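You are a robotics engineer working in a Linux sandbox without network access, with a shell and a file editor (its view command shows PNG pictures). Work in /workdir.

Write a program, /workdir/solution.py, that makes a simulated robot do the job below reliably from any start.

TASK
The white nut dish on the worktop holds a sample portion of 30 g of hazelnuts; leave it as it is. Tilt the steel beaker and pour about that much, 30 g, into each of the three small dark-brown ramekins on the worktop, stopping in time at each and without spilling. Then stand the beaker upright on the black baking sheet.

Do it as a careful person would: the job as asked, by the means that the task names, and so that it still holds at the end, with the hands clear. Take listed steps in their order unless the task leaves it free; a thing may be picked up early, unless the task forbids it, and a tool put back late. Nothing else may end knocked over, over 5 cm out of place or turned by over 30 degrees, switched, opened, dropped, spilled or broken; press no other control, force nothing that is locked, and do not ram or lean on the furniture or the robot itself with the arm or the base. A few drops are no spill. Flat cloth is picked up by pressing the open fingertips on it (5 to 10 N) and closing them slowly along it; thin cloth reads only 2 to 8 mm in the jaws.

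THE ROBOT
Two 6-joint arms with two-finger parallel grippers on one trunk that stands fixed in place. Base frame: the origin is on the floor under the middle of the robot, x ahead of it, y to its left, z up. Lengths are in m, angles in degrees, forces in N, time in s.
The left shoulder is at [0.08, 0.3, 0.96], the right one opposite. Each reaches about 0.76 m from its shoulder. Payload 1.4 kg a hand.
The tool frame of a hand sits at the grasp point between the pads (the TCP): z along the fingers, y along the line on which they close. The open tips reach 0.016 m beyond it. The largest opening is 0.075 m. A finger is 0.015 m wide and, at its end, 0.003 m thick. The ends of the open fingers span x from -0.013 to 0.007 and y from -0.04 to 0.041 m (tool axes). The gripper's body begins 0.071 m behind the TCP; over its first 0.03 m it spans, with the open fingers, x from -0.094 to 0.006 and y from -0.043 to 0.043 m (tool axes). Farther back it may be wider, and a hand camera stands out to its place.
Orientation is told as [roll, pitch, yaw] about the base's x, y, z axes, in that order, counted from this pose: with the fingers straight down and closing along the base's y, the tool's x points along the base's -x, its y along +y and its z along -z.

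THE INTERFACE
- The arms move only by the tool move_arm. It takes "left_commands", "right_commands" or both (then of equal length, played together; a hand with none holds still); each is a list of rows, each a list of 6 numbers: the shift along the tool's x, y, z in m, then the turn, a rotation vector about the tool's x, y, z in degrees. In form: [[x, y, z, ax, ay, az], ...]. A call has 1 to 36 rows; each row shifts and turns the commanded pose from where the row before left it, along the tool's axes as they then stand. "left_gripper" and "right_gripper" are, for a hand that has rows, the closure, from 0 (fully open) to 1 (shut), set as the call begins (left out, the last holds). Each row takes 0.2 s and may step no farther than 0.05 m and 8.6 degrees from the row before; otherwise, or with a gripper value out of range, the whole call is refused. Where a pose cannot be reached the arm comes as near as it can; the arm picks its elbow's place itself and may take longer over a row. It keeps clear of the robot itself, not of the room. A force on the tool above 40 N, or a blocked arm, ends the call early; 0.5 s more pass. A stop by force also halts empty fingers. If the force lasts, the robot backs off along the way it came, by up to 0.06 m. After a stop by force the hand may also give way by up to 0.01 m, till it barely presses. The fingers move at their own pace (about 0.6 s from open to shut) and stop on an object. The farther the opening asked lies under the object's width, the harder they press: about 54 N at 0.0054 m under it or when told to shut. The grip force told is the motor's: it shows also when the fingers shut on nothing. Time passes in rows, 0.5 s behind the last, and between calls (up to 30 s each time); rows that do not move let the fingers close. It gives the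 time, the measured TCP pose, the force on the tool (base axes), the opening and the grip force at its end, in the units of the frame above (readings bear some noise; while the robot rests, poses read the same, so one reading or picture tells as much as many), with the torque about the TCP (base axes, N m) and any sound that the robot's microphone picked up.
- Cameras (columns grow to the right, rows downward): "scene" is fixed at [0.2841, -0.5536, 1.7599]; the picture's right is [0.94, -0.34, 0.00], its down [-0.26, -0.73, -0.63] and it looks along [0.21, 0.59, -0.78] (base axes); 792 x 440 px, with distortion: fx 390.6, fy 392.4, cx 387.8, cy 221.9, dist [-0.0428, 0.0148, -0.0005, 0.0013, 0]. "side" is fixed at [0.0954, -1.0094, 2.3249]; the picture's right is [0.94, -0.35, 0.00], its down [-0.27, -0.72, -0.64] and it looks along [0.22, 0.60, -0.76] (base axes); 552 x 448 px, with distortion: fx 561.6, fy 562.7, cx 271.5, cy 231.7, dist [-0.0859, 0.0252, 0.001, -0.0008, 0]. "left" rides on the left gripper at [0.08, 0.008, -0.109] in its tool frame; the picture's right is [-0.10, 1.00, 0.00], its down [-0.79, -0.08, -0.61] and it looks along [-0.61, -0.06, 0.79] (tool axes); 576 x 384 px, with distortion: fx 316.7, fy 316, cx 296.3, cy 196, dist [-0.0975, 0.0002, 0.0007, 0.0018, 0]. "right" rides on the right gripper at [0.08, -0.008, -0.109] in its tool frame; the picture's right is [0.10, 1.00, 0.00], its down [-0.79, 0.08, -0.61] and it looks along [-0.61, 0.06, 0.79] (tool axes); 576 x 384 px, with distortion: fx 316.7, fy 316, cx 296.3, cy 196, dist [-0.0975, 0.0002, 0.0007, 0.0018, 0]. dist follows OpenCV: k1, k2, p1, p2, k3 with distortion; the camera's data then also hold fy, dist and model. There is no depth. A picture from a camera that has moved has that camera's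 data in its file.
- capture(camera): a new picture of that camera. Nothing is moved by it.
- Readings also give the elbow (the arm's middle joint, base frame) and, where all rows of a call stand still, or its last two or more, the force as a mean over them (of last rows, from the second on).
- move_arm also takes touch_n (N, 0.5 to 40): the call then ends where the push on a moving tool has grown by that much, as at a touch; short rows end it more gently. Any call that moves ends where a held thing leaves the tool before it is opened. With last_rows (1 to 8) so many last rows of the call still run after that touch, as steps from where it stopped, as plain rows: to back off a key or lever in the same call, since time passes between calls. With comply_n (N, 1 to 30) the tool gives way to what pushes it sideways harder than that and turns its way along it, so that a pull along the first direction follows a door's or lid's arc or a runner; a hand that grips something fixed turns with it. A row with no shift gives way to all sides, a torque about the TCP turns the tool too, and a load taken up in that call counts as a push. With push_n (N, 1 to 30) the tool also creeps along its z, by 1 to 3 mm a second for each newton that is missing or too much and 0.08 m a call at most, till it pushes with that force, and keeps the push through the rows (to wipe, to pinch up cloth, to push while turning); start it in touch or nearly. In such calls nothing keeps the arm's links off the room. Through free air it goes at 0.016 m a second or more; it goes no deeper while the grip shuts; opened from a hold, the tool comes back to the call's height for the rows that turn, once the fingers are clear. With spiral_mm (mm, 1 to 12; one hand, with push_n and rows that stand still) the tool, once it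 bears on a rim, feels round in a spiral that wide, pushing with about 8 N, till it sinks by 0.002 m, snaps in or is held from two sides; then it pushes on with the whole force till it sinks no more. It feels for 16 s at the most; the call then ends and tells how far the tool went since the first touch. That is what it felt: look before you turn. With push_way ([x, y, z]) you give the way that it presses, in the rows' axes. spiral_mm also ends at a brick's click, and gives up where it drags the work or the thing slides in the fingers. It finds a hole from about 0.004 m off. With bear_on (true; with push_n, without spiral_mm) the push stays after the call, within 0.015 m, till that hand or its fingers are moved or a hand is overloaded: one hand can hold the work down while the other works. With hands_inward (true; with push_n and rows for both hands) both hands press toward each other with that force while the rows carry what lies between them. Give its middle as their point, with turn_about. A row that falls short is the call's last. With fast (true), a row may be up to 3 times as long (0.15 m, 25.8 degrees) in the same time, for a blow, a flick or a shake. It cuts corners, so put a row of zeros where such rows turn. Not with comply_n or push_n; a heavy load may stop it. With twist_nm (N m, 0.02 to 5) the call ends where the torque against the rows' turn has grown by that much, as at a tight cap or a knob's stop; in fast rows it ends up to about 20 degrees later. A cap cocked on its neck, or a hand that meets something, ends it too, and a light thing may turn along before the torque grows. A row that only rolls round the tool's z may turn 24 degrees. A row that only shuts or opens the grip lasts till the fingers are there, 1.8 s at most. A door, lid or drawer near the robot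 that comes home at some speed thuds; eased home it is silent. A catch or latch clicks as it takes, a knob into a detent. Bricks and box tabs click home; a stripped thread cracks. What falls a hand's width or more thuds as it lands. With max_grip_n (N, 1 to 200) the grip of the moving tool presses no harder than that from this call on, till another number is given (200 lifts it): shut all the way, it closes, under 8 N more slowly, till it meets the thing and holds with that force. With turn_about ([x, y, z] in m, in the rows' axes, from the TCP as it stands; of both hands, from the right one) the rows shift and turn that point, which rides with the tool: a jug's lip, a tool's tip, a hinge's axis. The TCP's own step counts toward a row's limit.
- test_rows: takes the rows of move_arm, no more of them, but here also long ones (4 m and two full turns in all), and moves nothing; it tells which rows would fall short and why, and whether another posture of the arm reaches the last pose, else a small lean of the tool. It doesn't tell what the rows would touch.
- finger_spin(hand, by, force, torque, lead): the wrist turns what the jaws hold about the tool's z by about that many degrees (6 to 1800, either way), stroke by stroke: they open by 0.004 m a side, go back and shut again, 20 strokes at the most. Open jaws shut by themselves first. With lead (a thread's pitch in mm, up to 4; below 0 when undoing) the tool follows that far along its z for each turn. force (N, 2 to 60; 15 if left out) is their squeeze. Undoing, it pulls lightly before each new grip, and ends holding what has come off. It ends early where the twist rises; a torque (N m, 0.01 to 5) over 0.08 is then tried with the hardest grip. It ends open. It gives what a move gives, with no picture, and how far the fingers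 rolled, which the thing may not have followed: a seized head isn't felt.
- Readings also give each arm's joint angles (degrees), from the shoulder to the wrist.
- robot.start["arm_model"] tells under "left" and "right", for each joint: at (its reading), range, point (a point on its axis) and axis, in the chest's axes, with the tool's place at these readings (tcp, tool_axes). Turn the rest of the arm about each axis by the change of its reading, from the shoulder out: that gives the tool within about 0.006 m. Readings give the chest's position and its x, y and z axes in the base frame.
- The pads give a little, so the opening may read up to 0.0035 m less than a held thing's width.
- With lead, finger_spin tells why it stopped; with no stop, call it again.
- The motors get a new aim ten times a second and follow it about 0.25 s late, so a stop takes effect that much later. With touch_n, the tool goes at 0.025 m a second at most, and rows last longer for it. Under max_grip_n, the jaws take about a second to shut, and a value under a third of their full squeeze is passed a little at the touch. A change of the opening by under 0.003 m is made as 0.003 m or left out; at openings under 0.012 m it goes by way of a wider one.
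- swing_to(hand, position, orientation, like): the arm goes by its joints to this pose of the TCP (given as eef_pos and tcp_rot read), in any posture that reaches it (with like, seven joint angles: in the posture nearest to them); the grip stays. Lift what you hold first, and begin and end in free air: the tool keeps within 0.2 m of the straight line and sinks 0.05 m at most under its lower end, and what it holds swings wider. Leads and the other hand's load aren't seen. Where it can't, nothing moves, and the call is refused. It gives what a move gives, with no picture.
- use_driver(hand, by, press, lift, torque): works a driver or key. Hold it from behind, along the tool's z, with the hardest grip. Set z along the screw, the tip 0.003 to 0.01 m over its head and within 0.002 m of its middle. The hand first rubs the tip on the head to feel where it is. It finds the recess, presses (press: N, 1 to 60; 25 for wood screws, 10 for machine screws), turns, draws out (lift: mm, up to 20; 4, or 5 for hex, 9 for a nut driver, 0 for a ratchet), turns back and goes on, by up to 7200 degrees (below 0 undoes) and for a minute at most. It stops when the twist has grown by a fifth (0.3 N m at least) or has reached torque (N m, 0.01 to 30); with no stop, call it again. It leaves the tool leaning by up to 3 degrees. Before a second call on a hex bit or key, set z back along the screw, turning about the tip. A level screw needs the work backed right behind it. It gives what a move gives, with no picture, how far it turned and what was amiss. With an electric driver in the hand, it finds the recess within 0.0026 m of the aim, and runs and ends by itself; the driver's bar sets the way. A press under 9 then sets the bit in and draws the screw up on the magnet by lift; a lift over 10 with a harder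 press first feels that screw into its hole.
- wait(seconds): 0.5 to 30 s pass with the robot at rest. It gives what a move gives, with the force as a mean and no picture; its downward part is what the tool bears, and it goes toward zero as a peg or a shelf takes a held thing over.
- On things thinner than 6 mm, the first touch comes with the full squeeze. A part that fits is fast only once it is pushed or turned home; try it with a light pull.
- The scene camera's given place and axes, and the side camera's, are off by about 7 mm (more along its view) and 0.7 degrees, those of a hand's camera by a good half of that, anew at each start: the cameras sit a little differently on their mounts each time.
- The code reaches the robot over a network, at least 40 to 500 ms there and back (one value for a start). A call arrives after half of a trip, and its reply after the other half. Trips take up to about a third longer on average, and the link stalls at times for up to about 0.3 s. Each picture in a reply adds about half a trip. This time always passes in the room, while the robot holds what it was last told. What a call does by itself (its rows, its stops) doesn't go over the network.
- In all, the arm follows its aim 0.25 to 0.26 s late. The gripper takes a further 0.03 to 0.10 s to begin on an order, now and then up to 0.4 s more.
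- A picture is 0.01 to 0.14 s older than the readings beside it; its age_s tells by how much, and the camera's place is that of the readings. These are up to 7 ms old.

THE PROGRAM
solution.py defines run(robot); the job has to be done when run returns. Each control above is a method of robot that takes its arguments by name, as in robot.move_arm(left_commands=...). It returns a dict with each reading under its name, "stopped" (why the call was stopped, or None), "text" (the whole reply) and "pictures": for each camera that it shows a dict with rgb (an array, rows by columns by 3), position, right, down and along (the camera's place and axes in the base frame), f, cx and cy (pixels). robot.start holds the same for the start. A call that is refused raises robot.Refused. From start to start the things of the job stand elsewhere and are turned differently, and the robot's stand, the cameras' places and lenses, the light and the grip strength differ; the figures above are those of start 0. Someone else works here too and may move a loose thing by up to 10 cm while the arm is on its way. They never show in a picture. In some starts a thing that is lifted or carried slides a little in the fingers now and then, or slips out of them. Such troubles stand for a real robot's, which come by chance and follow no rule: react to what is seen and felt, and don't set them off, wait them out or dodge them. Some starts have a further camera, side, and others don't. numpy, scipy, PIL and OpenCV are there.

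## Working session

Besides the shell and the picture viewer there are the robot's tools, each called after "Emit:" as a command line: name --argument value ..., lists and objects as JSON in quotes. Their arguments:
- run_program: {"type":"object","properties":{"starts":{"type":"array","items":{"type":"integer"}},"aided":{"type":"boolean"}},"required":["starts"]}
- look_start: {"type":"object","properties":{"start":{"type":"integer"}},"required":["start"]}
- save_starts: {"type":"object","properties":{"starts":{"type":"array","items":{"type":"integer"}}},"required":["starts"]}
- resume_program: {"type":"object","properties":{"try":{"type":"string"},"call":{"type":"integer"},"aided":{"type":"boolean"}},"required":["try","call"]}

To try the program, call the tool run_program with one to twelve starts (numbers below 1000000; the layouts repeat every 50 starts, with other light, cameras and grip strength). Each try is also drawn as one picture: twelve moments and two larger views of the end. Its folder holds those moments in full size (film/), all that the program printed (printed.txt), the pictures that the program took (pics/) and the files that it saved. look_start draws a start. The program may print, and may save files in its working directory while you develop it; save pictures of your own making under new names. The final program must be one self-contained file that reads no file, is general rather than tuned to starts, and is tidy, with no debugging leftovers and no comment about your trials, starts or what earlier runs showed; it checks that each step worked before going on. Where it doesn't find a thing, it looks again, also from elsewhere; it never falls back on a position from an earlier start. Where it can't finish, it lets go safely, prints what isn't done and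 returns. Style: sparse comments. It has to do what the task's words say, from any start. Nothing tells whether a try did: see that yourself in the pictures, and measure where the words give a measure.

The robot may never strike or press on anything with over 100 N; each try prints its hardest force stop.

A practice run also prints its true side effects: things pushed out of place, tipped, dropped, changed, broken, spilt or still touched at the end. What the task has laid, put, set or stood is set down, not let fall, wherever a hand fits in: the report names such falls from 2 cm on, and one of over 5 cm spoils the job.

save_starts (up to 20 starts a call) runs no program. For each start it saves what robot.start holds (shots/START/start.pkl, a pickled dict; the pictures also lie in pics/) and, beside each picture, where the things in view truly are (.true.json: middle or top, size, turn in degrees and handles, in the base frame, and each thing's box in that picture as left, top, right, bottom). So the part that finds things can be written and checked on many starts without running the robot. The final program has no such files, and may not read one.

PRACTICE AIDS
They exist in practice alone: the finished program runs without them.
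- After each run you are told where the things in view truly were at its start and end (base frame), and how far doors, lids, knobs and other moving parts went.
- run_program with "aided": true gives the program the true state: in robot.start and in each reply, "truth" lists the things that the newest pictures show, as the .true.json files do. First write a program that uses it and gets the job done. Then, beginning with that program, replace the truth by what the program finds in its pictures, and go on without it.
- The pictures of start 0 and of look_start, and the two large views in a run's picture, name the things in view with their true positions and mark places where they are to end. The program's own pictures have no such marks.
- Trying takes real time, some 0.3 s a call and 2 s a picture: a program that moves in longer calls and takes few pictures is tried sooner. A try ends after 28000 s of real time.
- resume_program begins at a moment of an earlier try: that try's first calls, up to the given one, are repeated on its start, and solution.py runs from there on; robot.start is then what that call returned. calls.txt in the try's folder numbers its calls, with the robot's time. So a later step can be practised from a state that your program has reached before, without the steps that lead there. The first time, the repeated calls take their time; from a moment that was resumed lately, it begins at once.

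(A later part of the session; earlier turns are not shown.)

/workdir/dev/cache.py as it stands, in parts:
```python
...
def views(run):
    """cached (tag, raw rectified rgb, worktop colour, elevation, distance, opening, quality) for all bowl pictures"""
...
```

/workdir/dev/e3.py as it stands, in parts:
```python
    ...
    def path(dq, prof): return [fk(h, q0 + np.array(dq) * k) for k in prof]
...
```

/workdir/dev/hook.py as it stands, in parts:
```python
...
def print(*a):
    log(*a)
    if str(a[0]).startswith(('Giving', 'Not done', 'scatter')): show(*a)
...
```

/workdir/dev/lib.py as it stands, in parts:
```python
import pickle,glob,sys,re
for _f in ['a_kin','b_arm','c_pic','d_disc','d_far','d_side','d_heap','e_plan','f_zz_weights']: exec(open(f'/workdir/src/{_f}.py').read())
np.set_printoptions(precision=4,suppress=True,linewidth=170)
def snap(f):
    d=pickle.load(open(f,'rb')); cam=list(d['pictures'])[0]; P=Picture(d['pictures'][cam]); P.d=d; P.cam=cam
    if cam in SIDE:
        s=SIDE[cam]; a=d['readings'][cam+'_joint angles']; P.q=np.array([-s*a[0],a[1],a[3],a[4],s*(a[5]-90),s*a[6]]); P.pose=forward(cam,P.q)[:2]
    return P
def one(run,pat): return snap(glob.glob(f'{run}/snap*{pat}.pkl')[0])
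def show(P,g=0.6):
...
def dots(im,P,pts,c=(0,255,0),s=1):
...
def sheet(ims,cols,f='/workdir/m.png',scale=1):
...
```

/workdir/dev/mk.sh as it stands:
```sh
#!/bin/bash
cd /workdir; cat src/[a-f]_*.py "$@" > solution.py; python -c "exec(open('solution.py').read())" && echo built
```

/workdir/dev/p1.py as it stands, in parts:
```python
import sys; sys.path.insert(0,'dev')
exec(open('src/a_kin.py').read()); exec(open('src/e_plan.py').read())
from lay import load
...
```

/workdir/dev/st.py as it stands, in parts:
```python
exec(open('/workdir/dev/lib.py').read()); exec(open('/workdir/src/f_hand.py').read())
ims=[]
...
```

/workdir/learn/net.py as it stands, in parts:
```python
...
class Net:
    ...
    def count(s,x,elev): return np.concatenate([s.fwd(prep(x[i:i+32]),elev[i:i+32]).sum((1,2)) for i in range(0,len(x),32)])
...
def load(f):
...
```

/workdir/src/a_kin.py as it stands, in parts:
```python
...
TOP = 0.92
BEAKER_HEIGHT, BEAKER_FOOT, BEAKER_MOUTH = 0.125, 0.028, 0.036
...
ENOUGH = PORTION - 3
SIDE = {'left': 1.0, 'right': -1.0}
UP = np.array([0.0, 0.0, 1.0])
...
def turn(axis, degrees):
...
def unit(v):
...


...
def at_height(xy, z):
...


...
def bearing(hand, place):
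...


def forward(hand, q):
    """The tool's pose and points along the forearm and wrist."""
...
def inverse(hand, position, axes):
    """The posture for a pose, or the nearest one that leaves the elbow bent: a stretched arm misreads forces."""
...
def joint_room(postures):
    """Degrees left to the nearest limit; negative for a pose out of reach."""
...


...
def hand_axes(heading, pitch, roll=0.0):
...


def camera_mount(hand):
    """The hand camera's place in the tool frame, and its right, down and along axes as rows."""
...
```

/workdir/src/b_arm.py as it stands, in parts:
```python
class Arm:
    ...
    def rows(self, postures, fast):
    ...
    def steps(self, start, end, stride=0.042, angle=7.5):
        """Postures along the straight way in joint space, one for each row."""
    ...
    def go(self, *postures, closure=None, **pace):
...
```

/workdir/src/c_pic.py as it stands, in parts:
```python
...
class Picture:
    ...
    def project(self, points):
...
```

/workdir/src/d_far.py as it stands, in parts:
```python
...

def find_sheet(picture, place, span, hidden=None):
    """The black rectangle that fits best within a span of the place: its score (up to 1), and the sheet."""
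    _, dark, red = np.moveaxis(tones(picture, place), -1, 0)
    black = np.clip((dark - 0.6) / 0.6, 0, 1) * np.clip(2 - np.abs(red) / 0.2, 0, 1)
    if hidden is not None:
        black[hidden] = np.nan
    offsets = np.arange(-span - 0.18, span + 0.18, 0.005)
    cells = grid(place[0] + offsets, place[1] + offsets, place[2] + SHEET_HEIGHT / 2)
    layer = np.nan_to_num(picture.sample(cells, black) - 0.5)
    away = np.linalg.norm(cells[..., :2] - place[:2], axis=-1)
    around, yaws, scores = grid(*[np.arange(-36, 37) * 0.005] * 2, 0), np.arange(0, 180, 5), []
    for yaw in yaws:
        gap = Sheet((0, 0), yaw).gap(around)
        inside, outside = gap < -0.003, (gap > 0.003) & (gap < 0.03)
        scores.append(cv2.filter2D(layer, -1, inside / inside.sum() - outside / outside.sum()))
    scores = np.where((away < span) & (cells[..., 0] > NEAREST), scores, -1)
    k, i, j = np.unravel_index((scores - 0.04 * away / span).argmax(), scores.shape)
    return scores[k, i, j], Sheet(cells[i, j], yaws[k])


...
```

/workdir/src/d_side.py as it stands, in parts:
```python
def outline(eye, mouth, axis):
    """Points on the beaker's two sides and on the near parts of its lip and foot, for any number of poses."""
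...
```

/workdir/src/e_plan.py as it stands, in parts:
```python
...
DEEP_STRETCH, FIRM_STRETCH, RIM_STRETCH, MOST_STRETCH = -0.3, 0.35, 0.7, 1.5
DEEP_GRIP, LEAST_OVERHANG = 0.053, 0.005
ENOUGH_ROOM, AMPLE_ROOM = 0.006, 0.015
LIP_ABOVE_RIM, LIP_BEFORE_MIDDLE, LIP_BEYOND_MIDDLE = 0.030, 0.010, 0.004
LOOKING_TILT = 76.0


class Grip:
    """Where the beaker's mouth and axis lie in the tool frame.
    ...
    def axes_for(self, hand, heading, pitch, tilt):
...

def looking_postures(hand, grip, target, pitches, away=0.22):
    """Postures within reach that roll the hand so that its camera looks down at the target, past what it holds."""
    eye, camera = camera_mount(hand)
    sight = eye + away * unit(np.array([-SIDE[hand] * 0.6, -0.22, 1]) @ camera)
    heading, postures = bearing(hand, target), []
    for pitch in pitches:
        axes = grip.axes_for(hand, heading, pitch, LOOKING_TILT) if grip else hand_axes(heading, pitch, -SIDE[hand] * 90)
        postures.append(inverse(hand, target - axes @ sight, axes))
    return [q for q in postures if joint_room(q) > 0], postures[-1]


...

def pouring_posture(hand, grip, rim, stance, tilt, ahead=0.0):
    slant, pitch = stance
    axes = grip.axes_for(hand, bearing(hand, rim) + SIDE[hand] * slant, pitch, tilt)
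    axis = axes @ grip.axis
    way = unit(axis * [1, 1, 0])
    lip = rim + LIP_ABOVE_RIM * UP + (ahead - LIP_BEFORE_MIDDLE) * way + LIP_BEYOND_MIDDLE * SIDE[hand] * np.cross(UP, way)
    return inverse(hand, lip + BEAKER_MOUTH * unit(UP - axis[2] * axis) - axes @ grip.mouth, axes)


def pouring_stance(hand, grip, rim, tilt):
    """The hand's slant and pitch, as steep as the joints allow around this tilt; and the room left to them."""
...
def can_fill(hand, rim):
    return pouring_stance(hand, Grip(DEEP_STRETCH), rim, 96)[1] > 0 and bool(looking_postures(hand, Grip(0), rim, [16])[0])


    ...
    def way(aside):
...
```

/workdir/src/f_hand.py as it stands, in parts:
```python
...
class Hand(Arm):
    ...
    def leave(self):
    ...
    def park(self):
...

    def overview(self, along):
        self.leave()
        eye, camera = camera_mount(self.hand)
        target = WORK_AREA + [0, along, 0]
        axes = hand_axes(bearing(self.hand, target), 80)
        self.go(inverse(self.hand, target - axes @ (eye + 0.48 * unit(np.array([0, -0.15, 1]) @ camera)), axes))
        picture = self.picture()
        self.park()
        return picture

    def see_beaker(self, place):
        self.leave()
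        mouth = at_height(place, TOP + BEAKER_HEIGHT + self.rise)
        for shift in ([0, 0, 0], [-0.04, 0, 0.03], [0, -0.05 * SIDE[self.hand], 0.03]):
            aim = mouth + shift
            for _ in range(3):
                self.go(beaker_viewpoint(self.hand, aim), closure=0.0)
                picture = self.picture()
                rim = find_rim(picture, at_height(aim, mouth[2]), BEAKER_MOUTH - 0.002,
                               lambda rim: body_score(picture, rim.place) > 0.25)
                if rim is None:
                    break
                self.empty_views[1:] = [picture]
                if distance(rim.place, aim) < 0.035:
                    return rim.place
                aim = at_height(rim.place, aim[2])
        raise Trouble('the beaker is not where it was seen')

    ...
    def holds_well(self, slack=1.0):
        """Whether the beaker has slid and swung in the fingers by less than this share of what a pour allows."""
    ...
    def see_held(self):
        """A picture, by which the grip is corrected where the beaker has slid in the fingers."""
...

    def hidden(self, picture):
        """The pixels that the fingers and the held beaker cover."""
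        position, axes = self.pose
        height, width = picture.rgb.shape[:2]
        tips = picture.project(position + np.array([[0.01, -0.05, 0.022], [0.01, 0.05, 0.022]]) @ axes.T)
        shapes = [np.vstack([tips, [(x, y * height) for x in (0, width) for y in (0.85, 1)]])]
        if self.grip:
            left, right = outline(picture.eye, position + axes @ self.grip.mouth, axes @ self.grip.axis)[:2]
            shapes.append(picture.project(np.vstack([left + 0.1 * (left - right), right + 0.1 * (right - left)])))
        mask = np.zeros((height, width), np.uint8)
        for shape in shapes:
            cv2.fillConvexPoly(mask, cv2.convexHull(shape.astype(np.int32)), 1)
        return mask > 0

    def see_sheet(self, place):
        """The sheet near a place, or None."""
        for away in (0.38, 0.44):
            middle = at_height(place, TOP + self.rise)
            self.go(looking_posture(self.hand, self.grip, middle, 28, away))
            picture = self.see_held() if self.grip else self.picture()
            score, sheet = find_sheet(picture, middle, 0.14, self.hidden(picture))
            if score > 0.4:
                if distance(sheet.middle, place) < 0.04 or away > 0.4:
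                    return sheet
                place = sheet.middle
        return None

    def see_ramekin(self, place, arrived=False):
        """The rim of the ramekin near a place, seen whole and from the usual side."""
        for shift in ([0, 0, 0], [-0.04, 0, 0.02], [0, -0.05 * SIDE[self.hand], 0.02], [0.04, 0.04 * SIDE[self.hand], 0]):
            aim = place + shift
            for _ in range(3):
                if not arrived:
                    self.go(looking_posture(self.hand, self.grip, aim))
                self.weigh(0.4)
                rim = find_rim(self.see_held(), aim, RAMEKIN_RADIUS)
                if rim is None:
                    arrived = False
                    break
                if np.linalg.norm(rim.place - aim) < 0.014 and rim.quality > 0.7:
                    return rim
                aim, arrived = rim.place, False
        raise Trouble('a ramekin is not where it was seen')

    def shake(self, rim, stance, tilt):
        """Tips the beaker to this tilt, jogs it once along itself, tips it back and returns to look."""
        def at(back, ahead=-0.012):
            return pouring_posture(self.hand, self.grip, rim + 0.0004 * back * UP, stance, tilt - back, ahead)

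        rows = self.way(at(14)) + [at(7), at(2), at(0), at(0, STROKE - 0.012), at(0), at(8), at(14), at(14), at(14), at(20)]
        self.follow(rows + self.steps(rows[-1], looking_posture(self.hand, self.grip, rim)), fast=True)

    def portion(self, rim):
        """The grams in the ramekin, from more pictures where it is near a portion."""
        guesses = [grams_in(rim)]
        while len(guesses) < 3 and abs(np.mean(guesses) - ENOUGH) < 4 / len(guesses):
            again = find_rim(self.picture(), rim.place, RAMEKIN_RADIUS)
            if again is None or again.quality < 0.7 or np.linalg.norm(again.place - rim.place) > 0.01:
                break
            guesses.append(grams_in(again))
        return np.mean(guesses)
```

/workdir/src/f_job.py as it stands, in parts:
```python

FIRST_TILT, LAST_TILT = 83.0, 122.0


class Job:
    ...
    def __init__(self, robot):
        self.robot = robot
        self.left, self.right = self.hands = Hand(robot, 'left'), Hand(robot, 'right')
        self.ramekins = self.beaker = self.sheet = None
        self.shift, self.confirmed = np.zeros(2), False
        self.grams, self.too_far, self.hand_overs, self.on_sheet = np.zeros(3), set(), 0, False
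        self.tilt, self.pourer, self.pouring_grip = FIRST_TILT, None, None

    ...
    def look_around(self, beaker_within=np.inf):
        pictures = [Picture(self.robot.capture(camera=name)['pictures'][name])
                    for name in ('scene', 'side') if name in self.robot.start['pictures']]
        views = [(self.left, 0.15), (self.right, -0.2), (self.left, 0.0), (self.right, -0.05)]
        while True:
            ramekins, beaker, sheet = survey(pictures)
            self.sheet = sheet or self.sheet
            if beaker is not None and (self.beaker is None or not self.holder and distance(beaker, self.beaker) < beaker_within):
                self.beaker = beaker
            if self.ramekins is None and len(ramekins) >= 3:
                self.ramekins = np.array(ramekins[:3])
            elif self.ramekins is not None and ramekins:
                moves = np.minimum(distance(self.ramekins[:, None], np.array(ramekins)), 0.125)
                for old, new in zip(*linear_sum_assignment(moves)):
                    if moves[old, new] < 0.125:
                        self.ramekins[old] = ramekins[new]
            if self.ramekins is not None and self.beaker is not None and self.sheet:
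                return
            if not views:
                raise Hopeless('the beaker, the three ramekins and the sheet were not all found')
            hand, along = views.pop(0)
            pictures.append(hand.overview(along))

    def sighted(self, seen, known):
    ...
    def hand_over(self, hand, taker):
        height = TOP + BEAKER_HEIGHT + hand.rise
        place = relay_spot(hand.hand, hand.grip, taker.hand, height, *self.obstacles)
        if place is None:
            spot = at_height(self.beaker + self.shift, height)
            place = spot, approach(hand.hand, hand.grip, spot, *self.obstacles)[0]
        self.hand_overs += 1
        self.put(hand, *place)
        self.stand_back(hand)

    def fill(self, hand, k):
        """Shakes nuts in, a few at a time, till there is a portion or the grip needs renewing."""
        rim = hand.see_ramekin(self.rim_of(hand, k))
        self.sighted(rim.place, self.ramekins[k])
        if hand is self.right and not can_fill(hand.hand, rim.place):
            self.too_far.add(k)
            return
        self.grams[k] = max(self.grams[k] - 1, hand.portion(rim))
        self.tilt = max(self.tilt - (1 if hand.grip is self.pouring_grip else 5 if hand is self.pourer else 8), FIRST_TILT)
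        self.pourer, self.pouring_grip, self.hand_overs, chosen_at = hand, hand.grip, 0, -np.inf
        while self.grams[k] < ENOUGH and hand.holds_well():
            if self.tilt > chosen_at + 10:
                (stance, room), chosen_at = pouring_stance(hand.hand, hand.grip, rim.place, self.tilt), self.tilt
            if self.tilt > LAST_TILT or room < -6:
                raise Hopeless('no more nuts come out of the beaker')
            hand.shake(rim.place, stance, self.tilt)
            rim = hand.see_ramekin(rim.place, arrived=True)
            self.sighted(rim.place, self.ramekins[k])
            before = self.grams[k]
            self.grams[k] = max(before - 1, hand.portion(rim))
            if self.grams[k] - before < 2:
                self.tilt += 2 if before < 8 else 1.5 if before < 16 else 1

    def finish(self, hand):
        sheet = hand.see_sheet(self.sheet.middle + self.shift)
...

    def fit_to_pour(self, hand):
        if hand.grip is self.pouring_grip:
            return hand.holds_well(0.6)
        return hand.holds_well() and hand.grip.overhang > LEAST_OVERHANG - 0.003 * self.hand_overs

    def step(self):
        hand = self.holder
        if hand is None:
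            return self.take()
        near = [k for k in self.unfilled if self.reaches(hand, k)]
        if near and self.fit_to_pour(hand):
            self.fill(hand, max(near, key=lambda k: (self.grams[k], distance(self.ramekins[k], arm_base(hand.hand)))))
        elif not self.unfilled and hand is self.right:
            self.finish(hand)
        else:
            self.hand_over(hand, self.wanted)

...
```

```bash
cd /workdir; python - <<'E'
def sub(f,a,b,n=1):
    s=open(f).read(); assert s.count(a)==n,(f,a,s.count(a)); open(f,'w').write(s.replace(a,b))
P='src/e_plan.py'; H='src/f_hand.py'; J='src/f_job.py'; F='src/d_far.py'; A='src/a_kin.py'
s=open(P).read(); i=s.index('def looking_postures'); j=s.index('def pouring_posture')
s=s[:i]+'''def looking_postures(hand, grip, target, pitches, away, spot=BESIDE_HAND):
    """Postures within reach that roll the hand so that its camera looks down past the fingers; and the last one tried."""
    eye, camera = camera_mount(hand)
    sight = eye + away * unit(np.array([-SIDE[hand] * spot[0], spot[1], 1]) @ camera)
    heading, postures = bearing(hand, target), []
    for pitch in pitches:
        axes = grip.axes_for(hand, heading, pitch, LOOKING_TILT) if grip else hand_axes(heading, pitch, -SIDE[hand] * 90)
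        postures.append(inverse(hand, target - axes @ sight, axes))
    return [q for q in postures if joint_room(q) > 0], postures[-1]


def looking_posture(hand, grip, target, away, spot=BESIDE_HAND):
    reached, flattest = looking_postures(hand, grip, target, range(28, 2, -2), away, spot)
    return reached[0] if reached else flattest


def ramekin_viewpoint(hand, grip, rim):
    """A look into the ramekin with the beaker's lip above it, where a late nut would still fall in."""
    return looking_posture(hand, grip, rim, ABOVE_RAMEKIN, UNDER_LIP)


def beaker_viewpoint(hand, mouth):
    """The steepest look at the beaker that is within reach; a flatter one is taken from farther off."""
    for pitch, away in ((16, 0.22), (12, 0.26), (8, 0.32), (4, 0.36)):
        reached, posture = looking_postures(hand, None, mouth, [pitch], away)
        if reached:
            break
    return posture


'''+s[j:]
open(P,'w').write(s)
sub(P,"LOOKING_TILT = 76.0\n","LOOKING_TILT, ABOVE_RAMEKIN = 75.0, 0.24\nBESIDE_HAND, UNDER_LIP = (0.6, -0.22), (0.63, -0.02)  # where a hand camera is to see a thing, in focal lengths\n")
sub(P,"DEEP_GRIP, LEAST_OVERHANG = 0.053, 0.005","DEEP_GRIP = 0.053")
sub(P,'''    return pouring_stance(hand, Grip(DEEP_STRETCH), rim, 96)[1] > 0 and bool(looking_postures(hand, Grip(0), rim, [16])[0])''','''    grip = Grip(DEEP_STRETCH)
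    seen, _ = looking_postures(hand, grip, rim, [18], ABOVE_RAMEKIN, UNDER_LIP)
    return bool(seen) and pouring_stance(hand, grip, rim, 96)[1] > 0''')
sub(F,"def find_sheet(picture, place, span, hidden=None):","def find_sheet(picture, place, span):")
sub(F,'''    if hidden is not None:
        black[hidden] = np.nan
''','')
s=open(H).read(); i=s.index('    def overview'); j=s.index('    def see_beaker')
s=s[:i]+'''    def look_down(self, place, away):
        """A picture of the worktop around a place, without what the fingers and the held beaker cover."""
        self.leave()
        self.go(looking_posture(self.hand, self.grip, place, away))
        picture = self.see_held() if self.grip else self.picture()
        position, axes = self.pose
        height, width = picture.rgb.shape[:2]
        tips = picture.project(position + np.array([[0.01, -0.05, 0.022], [0.01, 0.05, 0.022]]) @ axes.T)
        shapes = [np.vstack([tips, [(x, y * height) for x in (0, width) for y in (0.85, 1)]])]
        if self.grip:
            left, right = outline(picture.eye, position + axes @ self.grip.mouth, axes @ self.grip.axis)[:2]
            shapes.append(picture.project(np.vstack([left + 0.1 * (left - right), right + 0.1 * (right - left)])))
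        mask = np.zeros((height, width), np.uint8)
        for shape in shapes:
            cv2.fillConvexPoly(mask, cv2.convexHull(shape.astype(np.int32)), 1)
        picture.rgb[mask > 0] = np.nan
        return picture

'''+s[j:]
i=s.index('    def hidden'); j=s.index('    def see_sheet'); s=s[:i]+s[j:]; open(H,'w').write(s)
sub(H,'''            self.go(looking_posture(self.hand, self.grip, middle, 28, away))
            picture = self.see_held() if self.grip else self.picture()
            score, sheet = find_sheet(picture, middle, 0.14, self.hidden(picture))
''','''            score, sheet = find_sheet(self.look_down(middle, away), middle, 0.14)
''')
sub(H,"self.go(looking_posture(self.hand, self.grip, aim))","self.go(ramekin_viewpoint(self.hand, self.grip, aim))")
sub(H,"self.steps(rows[-1], looking_posture(self.hand, self.grip, rim))","self.steps(rows[-1], ramekin_viewpoint(self.hand, self.grip, rim), 0.032)")
sub(H,'''    def portion(self, rim):''','''    def tip_back(self):
        """Raises the lip, so that no nut drops off it on the way."""
        self.go(self.q + [0, 0, 0, 0, 0, 20 * SIDE[self.hand]])

    def portion(self, rim):''')
sub(J,"FIRST_TILT, LAST_TILT = 83.0, 122.0","FIRST_TILT, LAST_TILT = 83.0, 122.0\nOVERVIEWS = (('right', 0.52, -0.2), ('left', 0.48, 0.2), ('right', 0.45, -0.36), ('left', 0.64, 0.16), ('right', 0.66, -0.3))")
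sub(J,"        views = [(self.left, 0.15), (self.right, -0.2), (self.left, 0.0), (self.right, -0.05)]\n","        views = list(OVERVIEWS)\n")
sub(J,'''            hand, along = views.pop(0)
            pictures.append(hand.overview(along))
''','''            name, x, y = views.pop(0)
            hand = getattr(self, name)
            pictures.append(hand.look_down(np.array([x, y, TOP]), 0.44))
            hand.park()
''')
sub(J,"self.tilt, self.pourer, self.pouring_grip = FIRST_TILT, None, None","self.tilt, self.pourer, self.pouring_grip, self.least_overhang = FIRST_TILT, None, None, 0.007")
sub(J,"        self.hand_overs += 1\n","        self.hand_overs += 1\n        self.least_overhang -= 0.002 * (hand is taker)\n")
sub(J,"while self.grams[k] < ENOUGH and hand.holds_well():","while self.grams[k] < ENOUGH and self.fit_to_pour(hand):")
sub(J,'''                self.tilt += 2 if before < 8 else 1.5 if before < 16 else 1
''','''                self.tilt += 2 if before < 8 else 1.5 if before < 16 else 1
        hand.tip_back()
''')
s=open(J).read(); i=s.index('    def fit_to_pour'); j=s.index('    def step'); s=s[:i]+s[j:]; open(J,'w').write(s)
sub(J,'''    def fill(self''','''    def fit_to_pour(self, hand, slack=1.0):
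        return hand.holds_well(slack) and hand.grip.overhang > self.least_overhang - 0.007 * (hand.grip is self.pouring_grip)

    def fill(self''')
sub(J,"if near and self.fit_to_pour(hand):","if near and self.fit_to_pour(hand, 0.6 if hand.grip is self.pouring_grip else 1):")
E
grep -n "Picture(" src/*.py; python - <<'E'
exec(open('/workdir/dev/lib.py').read()); sys.path.insert(0,'dev'); from lay import load
g=Grip(-.3)
for h,r in ('right',[.6,.05,.961]),('left',[.6,.15,.961]),('right',[.65,.1,.961]):
    r=np.array(r); st=pouring_stance(h,g,r,92)[0]; hd=bearing(h,r); T=turn(2,hd)
    def lip(q):
        p,A,_=forward(h,q); a=A@g.axis; return (1000*(p+A@g.mouth-BEAKER_MOUTH*unit(UP-a[2]*a)-r)@T).round(), np.degrees(np.arccos(a[2])).round(), np.degrees(np.arcsin(unit(p+A@camera_mount(h)[0]-r)[2])).round()
    q1=ramekin_viewpoint(h,g,r); print(h,st,lip(q1),lip(q1+[0,0,0,0,0,20*SIDE[h]]),q1.round())
for n,x,y in (('right', 0.52, -0.2), ('left', 0.48, 0.2), ('right', 0.45, -0.36), ('left', 0.64, 0.16), ('right', 0.66, -0.3)):
    q=looking_posture(n,None,np.array([x,y,TOP]),.44); print(n,q.round(),forward(n,q)[0])
print([s for s,L in load().items() if not all(can_fill('right',at_height(r['centre'],.961)) for r in L['ram'])])
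E
```

```text
src/b_arm.py:97:        return Picture(self.robot.capture(camera=self.hand)['pictures'][self.hand])
src/f_hand.py:19:        self.empty_views = [Picture(robot.start['pictures'][hand])]
src/f_job.py:31:        pictures = [Picture(self.robot.capture(camera=name)['pictures'][name])
right (15, 23) (array([  0.,  17., 115.]), np.float64(75.0), np.float64(51.0)) (array([  2.,  27., 121.]), np.float64(58.0), np.float64(44.0)) [33. 43. 45. 29. -0. 83.]
left (15, 23) (array([  0., -17., 115.]), np.float64(75.0), np.float64(51.0)) (array([  2., -27., 121.]), np.float64(58.0), np.float64(44.0)) [-16.  20.  82.  16.   0. -83.]
right (10, 17) (array([-26.,  10., 113.]), np.float64(75.0), np.float64(43.0)) (array([-27.,  20., 120.]), np.float64(57.0), np.float64(35.0)) [33. 52. 40. 17.  1. 80.]
right [  8. -17.  89.  46.   3.  92.] [ 0.4354 -0.2788  1.2325]
left [ -9. -24.  93.  49.  -4. -92.] [0.397  0.2805 1.2325]
right [-15. -30.  95.  53.   5.  93.] [ 0.3428 -0.4033  1.2325]
left [-11.  10.  64.  44.  -2. -91.] [0.5572 0.2407 1.2325]
right [-2. 11. 63. 44.  2. 91.] [ 0.5606 -0.3591  1.2325]
[0, 1, 2, 5, 9, 12, 13, 15, 18, 19, 21, 22, 26, 29, 31, 32, 35, 36, 39]
```

```bash
cd /workdir; dev/mk.sh dev/hook.py dev/w1.py; python -u dev/smoke.py 029_start33 60 2>&1 | tail -8; tail -5 /tmp/smoke/log.txt | cut -c1-200
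```

```text
built
smoke: enough
far c42 [[493,-139],[496,108],[665,-50]] [711,-169] [565,-360]
Looking again: something has been moved.
far c51 [[493,-139],[496,108],[665,-50]] [711,-169] [565,-360]
Looking again: something has been moved.
far c60 [[493,-139],[496,108],[665,-50]] [711,-169] [565,-360]
```

Emit:
run_program --starts '[1,10,3,4,6,7,76,72,14,13]' --aided true

```text
start 1: the program ran to its end; ended at 296 s after 170 calls; force stops 0; side effects: none; picture: runs/030_start1/film.png
truly, at the start (base frame, m): steel beaker middle [0.709, -0.105, 0.983], turned 147.0 degrees; ramekin middle [0.484, 0.067, 0.941], turned 107.0 degrees; ramekin middle [0.643, 0.257, 0.941], turned -47.0 degrees; ramekin middle [0.674, 0.101, 0.941], turned 160.0 degrees; small baking sheet middle [0.611, -0.32, 0.93], turned 88.0 degrees; bowl cupboard drawer middle [0.649, 0.3, 0.792], slid to 0.0 (shut 0.0, open 0.41); food box cupboard drawer middle [0.65, -0.215, 0.793], slid to 0.0 (shut 0.0, open 0.41)
truly, at the end (base frame, m): steel beaker middle [0.633, -0.316, 0.988], turned -157.0 degrees; ramekin middle [0.484, 0.067, 0.941], turned 107.0 degrees; ramekin middle [0.643, 0.257, 0.941], turned -47.0 degrees; ramekin middle [0.674, 0.101, 0.941], turned 160.0 degrees; small baking sheet middle [0.611, -0.32, 0.93], turned 88.0 degrees
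truly, parts that move: bowl cupboard drawer slides from 0 (shut) to 410 (open) mm: 0 at the start, 0 to 0 on the way, 0 at the end; food box cupboard drawer slides from 0 (shut) to 410 (open) mm: 0 at the start, 0 to 0 on the way, 0 at the end; switch turns from 0 (shut) to 14 (open) degrees: 0 at the start, 0 to 0 on the way, 0 at the end; lid turns from 0 (shut) to 82 (open) degrees: -0 at the start, -0 to -0 on the way, -0 at the end
R R 0:25 L 0:50 2:38 1:29 R c170 t296 real 1012

start 10: the program ran to its end; ended at 168 s after 78 calls; force stops 0; side effects: none; picture: runs/030_start10/film.png
truly, at the start (base frame, m): steel beaker middle [0.578, -0.124, 0.983], turned 78.0 degrees; ramekin middle [0.436, 0.014, 0.941], turned 96.0 degrees; ramekin middle [0.446, 0.249, 0.941], turned -140.0 degrees; ramekin middle [0.57, 0.05, 0.941], turned 49.0 degrees; small baking sheet middle [0.395, -0.311, 0.929], turned 85.0 degrees; bowl cupboard drawer middle [0.549, 0.25, 0.792], slid to 0.0 (shut 0.0, open 0.41); front right hob knob middle [0.341, 0.66, 0.805], turned to -0.0 degrees (shut 0.0, open 240.0); food box cupboard drawer middle [0.55, -0.265, 0.793], slid to 0.0 (shut 0.0, open 0.41)
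truly, at the end (base frame, m): steel beaker middle [0.404, -0.298, 0.987], turned 64.0 degrees; ramekin middle [0.436, 0.014, 0.941], turned 96.0 degrees; ramekin middle [0.446, 0.249, 0.941], turned -140.0 degrees; ramekin middle [0.57, 0.05, 0.941], turned 49.0 degrees; small baking sheet middle [0.395, -0.311, 0.929], turned 85.0 degrees; bowl cupboard drawer middle [0.549, 0.25, 0.792], slid to 0.0 (shut 0.0, open 0.41); front right hob knob middle [0.341, 0.66, 0.805], turned to -0.0 degrees (shut 0.0, open 240.0); food box cupboard drawer middle [0.55, -0.265, 0.793], slid to 0.0 (shut 0.0, open 0.41)
truly, parts that move: bowl cupboard drawer slides from 0 (shut) to 410 (open) mm: 0 at the start, 0 to 0 on the way, 0 at the end; front right hob knob turns from 0 (shut) to 240 (open) degrees: -0 at the start, -0 to -0 on the way, -0 at the end; food box cupboard drawer slides from 0 (shut) to 410 (open) mm: 0 at the start, 0 to 0 on the way, 0 at the end; switch turns from 0 (shut) to 14 (open) degrees: 0 at the start, 0 to 0 on the way, 0 at the end; lid turns from 0 (shut) to 82 (open) degrees: -0 at the start, -0 to -0 on the way, -0 at the end
R 2:29 1:30 0:32 c78 t168 real 527

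start 3: the program ran to its end; ended at 290 s after 131 calls; force stops 0; side effects: spilled 5 ml or g; something was spilt; picture: runs/030_start3/film.png
truly, at the start (base frame, m): steel beaker middle [0.581, -0.151, 0.983], turned 46.0 degrees; ramekin middle [0.47, -0.025, 0.941], turned -176.0 degrees; ramekin middle [0.523, 0.204, 0.941], turned 3.0 degrees; ramekin middle [0.617, 0.026, 0.941], turned -174.0 degrees; small baking sheet middle [0.563, -0.347, 0.93], turned 94.0 degrees; food box cupboard drawer middle [0.6, -0.265, 0.793], slid to 0.0 (shut 0.0, open 0.41); bowl cupboard drawer middle [0.599, 0.25, 0.792], slid to 0.0 (shut 0.0, open 0.41)
truly, at the end (base frame, m): steel beaker middle [0.583, -0.347, 0.988], turned 25.0 degrees; ramekin middle [0.47, -0.025, 0.941], turned -176.0 degrees; ramekin middle [0.523, 0.204, 0.941], turned 3.0 degrees; ramekin middle [0.617, 0.026, 0.941], turned -174.0 degrees; small baking sheet middle [0.563, -0.347, 0.93], turned 94.0 degrees; food box cupboard drawer middle [0.6, -0.265, 0.793], slid to 0.0 (shut 0.0, open 0.41); bowl cupboard drawer middle [0.599, 0.25, 0.792], slid to 0.0 (shut 0.0, open 0.41)
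truly, parts that move: food box cupboard drawer slides from 0 (shut) to 410 (open) mm: 0 at the start, 0 to 0 on the way, 0 at the end; bowl cupboard drawer slides from 0 (shut) to 410 (open) mm: 0 at the start, 0 to 0 on the way, 0 at the end; lid turns from 0 (shut) to 82 (open) degrees: -0 at the start, -0 to -0 on the way, -0 at the end; switch turns from 0 (shut) to 14 (open) degrees: 0 at the start, 0 to 0 on the way, 0 at the end
R 0:27 2:29 R 1:27 c131 t290 real 939

start 4: the program ran to its end; ended at 213 s after 103 calls; force stops 0; side effects: none; picture: runs/030_start4/film.png
truly, at the start (base frame, m): steel beaker middle [0.675, -0.162, 0.983], turned 36.0 degrees; ramekin middle [0.427, -0.043, 0.941], turned -33.0 degrees; ramekin middle [0.476, 0.164, 0.941], turned -169.0 degrees; ramekin middle [0.619, 0.039, 0.941], turned 24.0 degrees; small baking sheet middle [0.463, -0.284, 0.929], turned 110.0 degrees; bowl cupboard drawer middle [0.599, 0.25, 0.792], slid to 0.0 (shut 0.0, open 0.41); front right hob knob middle [0.391, 0.66, 0.805], turned to -0.0 degrees (shut 0.0, open 240.0)
truly, at the end (base frame, m): steel beaker middle [0.476, -0.297, 0.987], turned 63.0 degrees; ramekin middle [0.427, -0.043, 0.941], turned -33.0 degrees; ramekin middle [0.476, 0.164, 0.941], turned -169.0 degrees; ramekin middle [0.619, 0.04, 0.941], turned 24.0 degrees; small baking sheet middle [0.47, -0.29, 0.929], turned 106.0 degrees; front right hob knob middle [0.391, 0.66, 0.805], turned to -0.0 degrees (shut 0.0, open 240.0); bowl cupboard drawer middle [0.599, 0.25, 0.792], slid to 0.0 (shut 0.0, open 0.41); food box cupboard drawer middle [0.6, -0.265, 0.793], slid to 0.0 (shut 0.0, open 0.41)
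truly, parts that move: bowl cupboard drawer slides from 0 (shut) to 410 (open) mm: 0 at the start, 0 to 0 on the way, 0 at the end; front right hob knob turns from 0 (shut) to 240 (open) degrees: -0 at the start, -0 to -0 on the way, -0 at the end; food box cupboard drawer slides from 0 (shut) to 410 (open) mm: 0 at the start, 0 to 0 on the way, 0 at the end; switch turns from 0 (shut) to 14 (open) degrees: 0 at the start, 0 to 0 on the way, 0 at the end; lid turns from 0 (shut) to 82 (open) degrees: -0 at the start, -0 to -0 on the way, -0 at the end
R 2:39 0:27 1:35 c103 t213 real 694

start 6: the program ran to its end; ended at 194 s after 110 calls; force stops 0; side effects: none; picture: runs/030_start6/film.png
truly, at the start (base frame, m): steel beaker middle [0.609, -0.034, 0.983], turned -12.0 degrees; ramekin middle [0.464, 0.008, 0.941], turned 52.0 degrees; ramekin middle [0.427, 0.244, 0.941], turned 16.0 degrees; ramekin middle [0.631, 0.121, 0.941], turned -6.0 degrees; small baking sheet middle [0.466, -0.279, 0.929], turned 0.0 degrees; bowl cupboard drawer middle [0.599, 0.25, 0.792], slid to 0.0 (shut 0.0, open 0.41); front right hob knob middle [0.391, 0.66, 0.805], turned to -0.0 degrees (shut 0.0, open 240.0)
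truly, at the end (base frame, m): steel beaker middle [0.482, -0.29, 0.987], turned -37.0 degrees; ramekin middle [0.464, 0.008, 0.941], turned 52.0 degrees; ramekin middle [0.427, 0.244, 0.941], turned 16.0 degrees; ramekin middle [0.631, 0.121, 0.941], turned -6.0 degrees; small baking sheet middle [0.466, -0.279, 0.929], turned 0.0 degrees; front right hob knob middle [0.391, 0.66, 0.805], turned to -0.0 degrees (shut 0.0, open 240.0); food box cupboard drawer middle [0.6, -0.265, 0.793], slid to 0.0 (shut 0.0, open 0.41); bowl cupboard drawer middle [0.599, 0.25, 0.792], slid to 0.0 (shut 0.0, open 0.41)
truly, parts that move: bowl cupboard drawer slides from 0 (shut) to 410 (open) mm: 0 at the start, 0 to 0 on the way, 0 at the end; front right hob knob turns from 0 (shut) to 240 (open) degrees: -0 at the start, -0 to -0 on the way, -0 at the end; food box cupboard drawer slides from 0 (shut) to 410 (open) mm: 0 at the start, 0 to 0 on the way, 0 at the end; switch turns from 0 (shut) to 14 (open) degrees: 0 at the start, 0 to 0 on the way, 0 at the end; lid turns from 0 (shut) to 82 (open) degrees: -0 at the start, -0 to -0 on the way, -0 at the end
R 2:29 1:28 0:28 c110 t194 real 626

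start 7: the program ran to its end; ended at 330 s after 173 calls; force stops 0; side effects: none; picture: runs/030_start7/film.png
truly, at the start (base frame, m): steel beaker middle [0.638, -0.162, 0.983], turned 59.0 degrees; ramekin middle [0.461, -0.113, 0.941], turned -96.0 degrees; ramekin middle [0.469, 0.078, 0.941], turned 161.0 degrees; ramekin middle [0.622, 0.03, 0.941], turned 116.0 degrees; small baking sheet middle [0.612, -0.393, 0.93], turned -153.0 degrees; food box cupboard drawer middle [0.6, -0.315, 0.793], slid to 0.0 (shut 0.0, open 0.41); bowl cupboard drawer middle [0.599, 0.2, 0.792], slid to 0.0 (shut 0.0, open 0.41); front right hob knob middle [0.391, 0.61, 0.805], turned to -0.0 degrees (shut 0.0, open 240.0)
truly, at the end (base frame, m): steel beaker middle [0.645, -0.418, 0.988], turned -30.0 degrees; ramekin middle [0.461, -0.113, 0.941], turned -96.0 degrees; ramekin middle [0.469, 0.078, 0.941], turned 161.0 degrees; ramekin middle [0.622, 0.03, 0.941], turned 116.0 degrees; small baking sheet middle [0.612, -0.393, 0.93], turned -153.0 degrees; front right hob knob middle [0.391, 0.61, 0.805], turned to -0.0 degrees (shut 0.0, open 240.0); food box cupboard drawer middle [0.6, -0.315, 0.793], slid to 0.0 (shut 0.0, open 0.41); back right hob knob middle [0.391, 0.685, 0.805], turned to -0.0 degrees (shut 0.0, open 240.0); bowl cupboard drawer middle [0.599, 0.2, 0.792], slid to 0.0 (shut 0.0, open 0.41)
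truly, parts that move: food box cupboard drawer slides from 0 (shut) to 410 (open) mm: 0 at the start, 0 to 0 on the way, 0 at the end; bowl cupboard drawer slides from 0 (shut) to 410 (open) mm: 0 at the start, 0 to 0 on the way, 0 at the end; front right hob knob turns from 0 (shut) to 240 (open) degrees: -0 at the start, -0 to -0 on the way, -0 at the end; back right hob knob turns from 0 (shut) to 240 (open) degrees: -0 at the start, -0 to -0 on the way, -0 at the end; switch turns from 0 (shut) to 14 (open) degrees: 0 at the start, 0 to 0 on the way, 0 at the end; lid turns from 0 (shut) to 82 (open) degrees: -0 at the start, -0 to -0 on the way, -0 at the end
R R 2:29 0:27 R 1:28 c173 t330 real 1099

start 76: the program ran to its end; ended at 312 s after 154 calls; force stops 0; side effects: none; picture: runs/030_start76/film.png
truly, at the start (base frame, m): steel beaker middle [0.625, 0.042, 0.983], turned 164.0 degrees; ramekin middle [0.495, 0.083, 0.941], turned 91.0 degrees; ramekin middle [0.438, 0.267, 0.941], turned -144.0 degrees; ramekin middle [0.624, 0.22, 0.941], turned 111.0 degrees; small baking sheet middle [0.612, -0.269, 0.93], turned -172.0 degrees; bowl cupboard drawer middle [0.599, 0.35, 0.792], slid to 0.0 (shut 0.0, open 0.41); food box cupboard drawer middle [0.6, -0.165, 0.793], slid to 0.0 (shut 0.0, open 0.41)
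truly, at the end (base frame, m): steel beaker middle [0.618, -0.263, 0.988], turned 131.0 degrees; ramekin middle [0.495, 0.083, 0.941], turned 91.0 degrees; ramekin middle [0.438, 0.267, 0.941], turned -144.0 degrees; ramekin middle [0.624, 0.22, 0.941], turned 111.0 degrees; small baking sheet middle [0.612, -0.269, 0.93], turned -172.0 degrees; bowl cupboard drawer middle [0.599, 0.35, 0.792], slid to 0.0 (shut 0.0, open 0.41)
truly, parts that move: bowl cupboard drawer slides from 0 (shut) to 410 (open) mm: 0 at the start, 0 to 0 on the way, 0 at the end; food box cupboard drawer slides from 0 (shut) to 410 (open) mm: 0 at the start, 0 to 0 on the way, 0 at the end; switch turns from 0 (shut) to 14 (open) degrees: 0 at the start, 0 to 0 on the way, 0 at the end; lid turns from 0 (shut) to 82 (open) degrees: -0 at the start, -0 to -0 on the way, -0 at the end
R 0:39 1:41 L 2:32 R c154 t312 real 979

start 72: the program ran to its end; ended at 355 s after 195 calls; force stops 0; side effects: none; picture: runs/030_start72/film.png
truly, at the start (base frame, m): steel beaker middle [0.681, -0.069, 0.983], turned -28.0 degrees; ramekin middle [0.485, 0.091, 0.941], turned 23.0 degrees; ramekin middle [0.503, 0.297, 0.941], turned 80.0 degrees; ramekin middle [0.621, 0.154, 0.941], turned -120.0 degrees; small baking sheet middle [0.614, -0.307, 0.929], turned -177.0 degrees; bowl cupboard drawer middle [0.599, 0.3, 0.792], slid to 0.0 (shut 0.0, open 0.41); food box cupboard drawer middle [0.6, -0.215, 0.793], slid to 0.0 (shut 0.0, open 0.41); front right hob knob middle [0.391, 0.71, 0.805], turned to -0.0 degrees (shut 0.0, open 240.0)
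truly, at the end (base frame, m): steel beaker middle [0.619, -0.298, 0.987], turned -66.0 degrees; ramekin middle [0.485, 0.091, 0.941], turned 23.0 degrees; ramekin middle [0.503, 0.297, 0.941], turned 79.0 degrees; ramekin middle [0.621, 0.154, 0.941], turned -120.0 degrees; small baking sheet middle [0.614, -0.307, 0.929], turned -177.0 degrees; bowl cupboard drawer middle [0.599, 0.3, 0.792], slid to 0.0 (shut 0.0, open 0.41); food box cupboard drawer middle [0.6, -0.215, 0.793], slid to 0.0 (shut 0.0, open 0.41); front right hob knob middle [0.391, 0.71, 0.805], turned to -0.0 degrees (shut 0.0, open 240.0)
truly, parts that move: bowl cupboard drawer slides from 0 (shut) to 410 (open) mm: 0 at the start, 0 to 0 on the way, 0 at the end; food box cupboard drawer slides from 0 (shut) to 410 (open) mm: 0 at the start, 0 to 0 on the way, 0 at the end; front right hob knob turns from 0 (shut) to 240 (open) degrees: -0 at the start, -0 to -0 on the way, -0 at the end; switch turns from 0 (shut) to 14 (open) degrees: 0 at the start, 0 to 0 on the way, 0 at the end; lid turns from 0 (shut) to 82 (open) degrees: -0 at the start, -0 to -0 on the way, -0 at the end
R 0:27 L 2:27 L 1:32 R c195 t355 real 1078

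start 14: the program ran to its end; ended at 316 s after 184 calls; force stops 0; side effects: none; picture: runs/030_start14/film.png
truly, at the start (base frame, m): steel beaker middle [0.65, -0.1, 0.983], turned 0.0 degrees; ramekin middle [0.518, -0.042, 0.941], turned 32.0 degrees; ramekin middle [0.513, 0.174, 0.941], turned -81.0 degrees; ramekin middle [0.657, 0.015, 0.941], turned 132.0 degrees; small baking sheet middle [0.584, -0.299, 0.93], turned -46.0 degrees; bowl cupboard drawer middle [0.649, 0.3, 0.792], slid to 0.0 (shut 0.0, open 0.41); food box cupboard drawer middle [0.65, -0.215, 0.793], slid to 0.0 (shut 0.0, open 0.41)
truly, at the end (base frame, m): steel beaker middle [0.598, -0.308, 0.988], turned -2.0 degrees; ramekin middle [0.518, -0.042, 0.941], turned 32.0 degrees; ramekin middle [0.513, 0.174, 0.941], turned -81.0 degrees; ramekin middle [0.657, 0.015, 0.941], turned 132.0 degrees; small baking sheet middle [0.584, -0.299, 0.93], turned -46.0 degrees
truly, parts that move: bowl cupboard drawer slides from 0 (shut) to 410 (open) mm: 0 at the start, 0 to 0 on the way, 0 at the end; food box cupboard drawer slides from 0 (shut) to 410 (open) mm: 0 at the start, 0 to 0 on the way, 0 at the end; switch turns from 0 (shut) to 14 (open) degrees: 0 at the start, 0 to 0 on the way, 0 at the end
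R R R R 2:31 0:27 1:30 c184 t316 real 998

start 13: the program ran to its end; ended at 502 s after 299 calls; force stops 0; side effects: none; picture: runs/030_start13/film.png
truly, at the start (base frame, m): steel beaker middle [0.8, -0.069, 0.983], turned 2.0 degrees; ramekin middle [0.529, 0.049, 0.941], turned 140.0 degrees; ramekin middle [0.556, 0.206, 0.941], turned -84.0 degrees; ramekin middle [0.707, 0.094, 0.941], turned 0.0 degrees; small baking sheet middle [0.682, -0.356, 0.93], turned 78.0 degrees; food box cupboard drawer middle [0.7, -0.265, 0.793], slid to 0.0 (shut 0.0, open 0.41); bowl cupboard drawer middle [0.699, 0.25, 0.792], slid to 0.0 (shut 0.0, open 0.41)
truly, at the end (base frame, m): steel beaker middle [0.684, -0.371, 0.988], turned 51.0 degrees; ramekin middle [0.529, 0.049, 0.941], turned 140.0 degrees; ramekin middle [0.556, 0.206, 0.941], turned -84.0 degrees; ramekin middle [0.707, 0.094, 0.941], turned 0.0 degrees; small baking sheet middle [0.682, -0.356, 0.93], turned 78.0 degrees
truly, parts that move: food box cupboard drawer slides from 0 (shut) to 410 (open) mm: 0 at the start, 0 to 0 on the way, 0 at the end; bowl cupboard drawer slides from 0 (shut) to 410 (open) mm: 0 at the start, 0 to 0 on the way, 0 at the end; switch turns from 0 (shut) to 14 (open) degrees: 0 at the start, 0 to 0 on the way, 0 at the end; lid turns from 0 (shut) to 82 (open) degrees: -0 at the start, -0 to -0 on the way, -0 at the end; lid turns from 0 (shut) to 82 (open) degrees: -0 at the start, -0 to -0 on the way, -0 at the end
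R R R L 2:43 1:29 L 0:37 R c299 t502 real 1509
```

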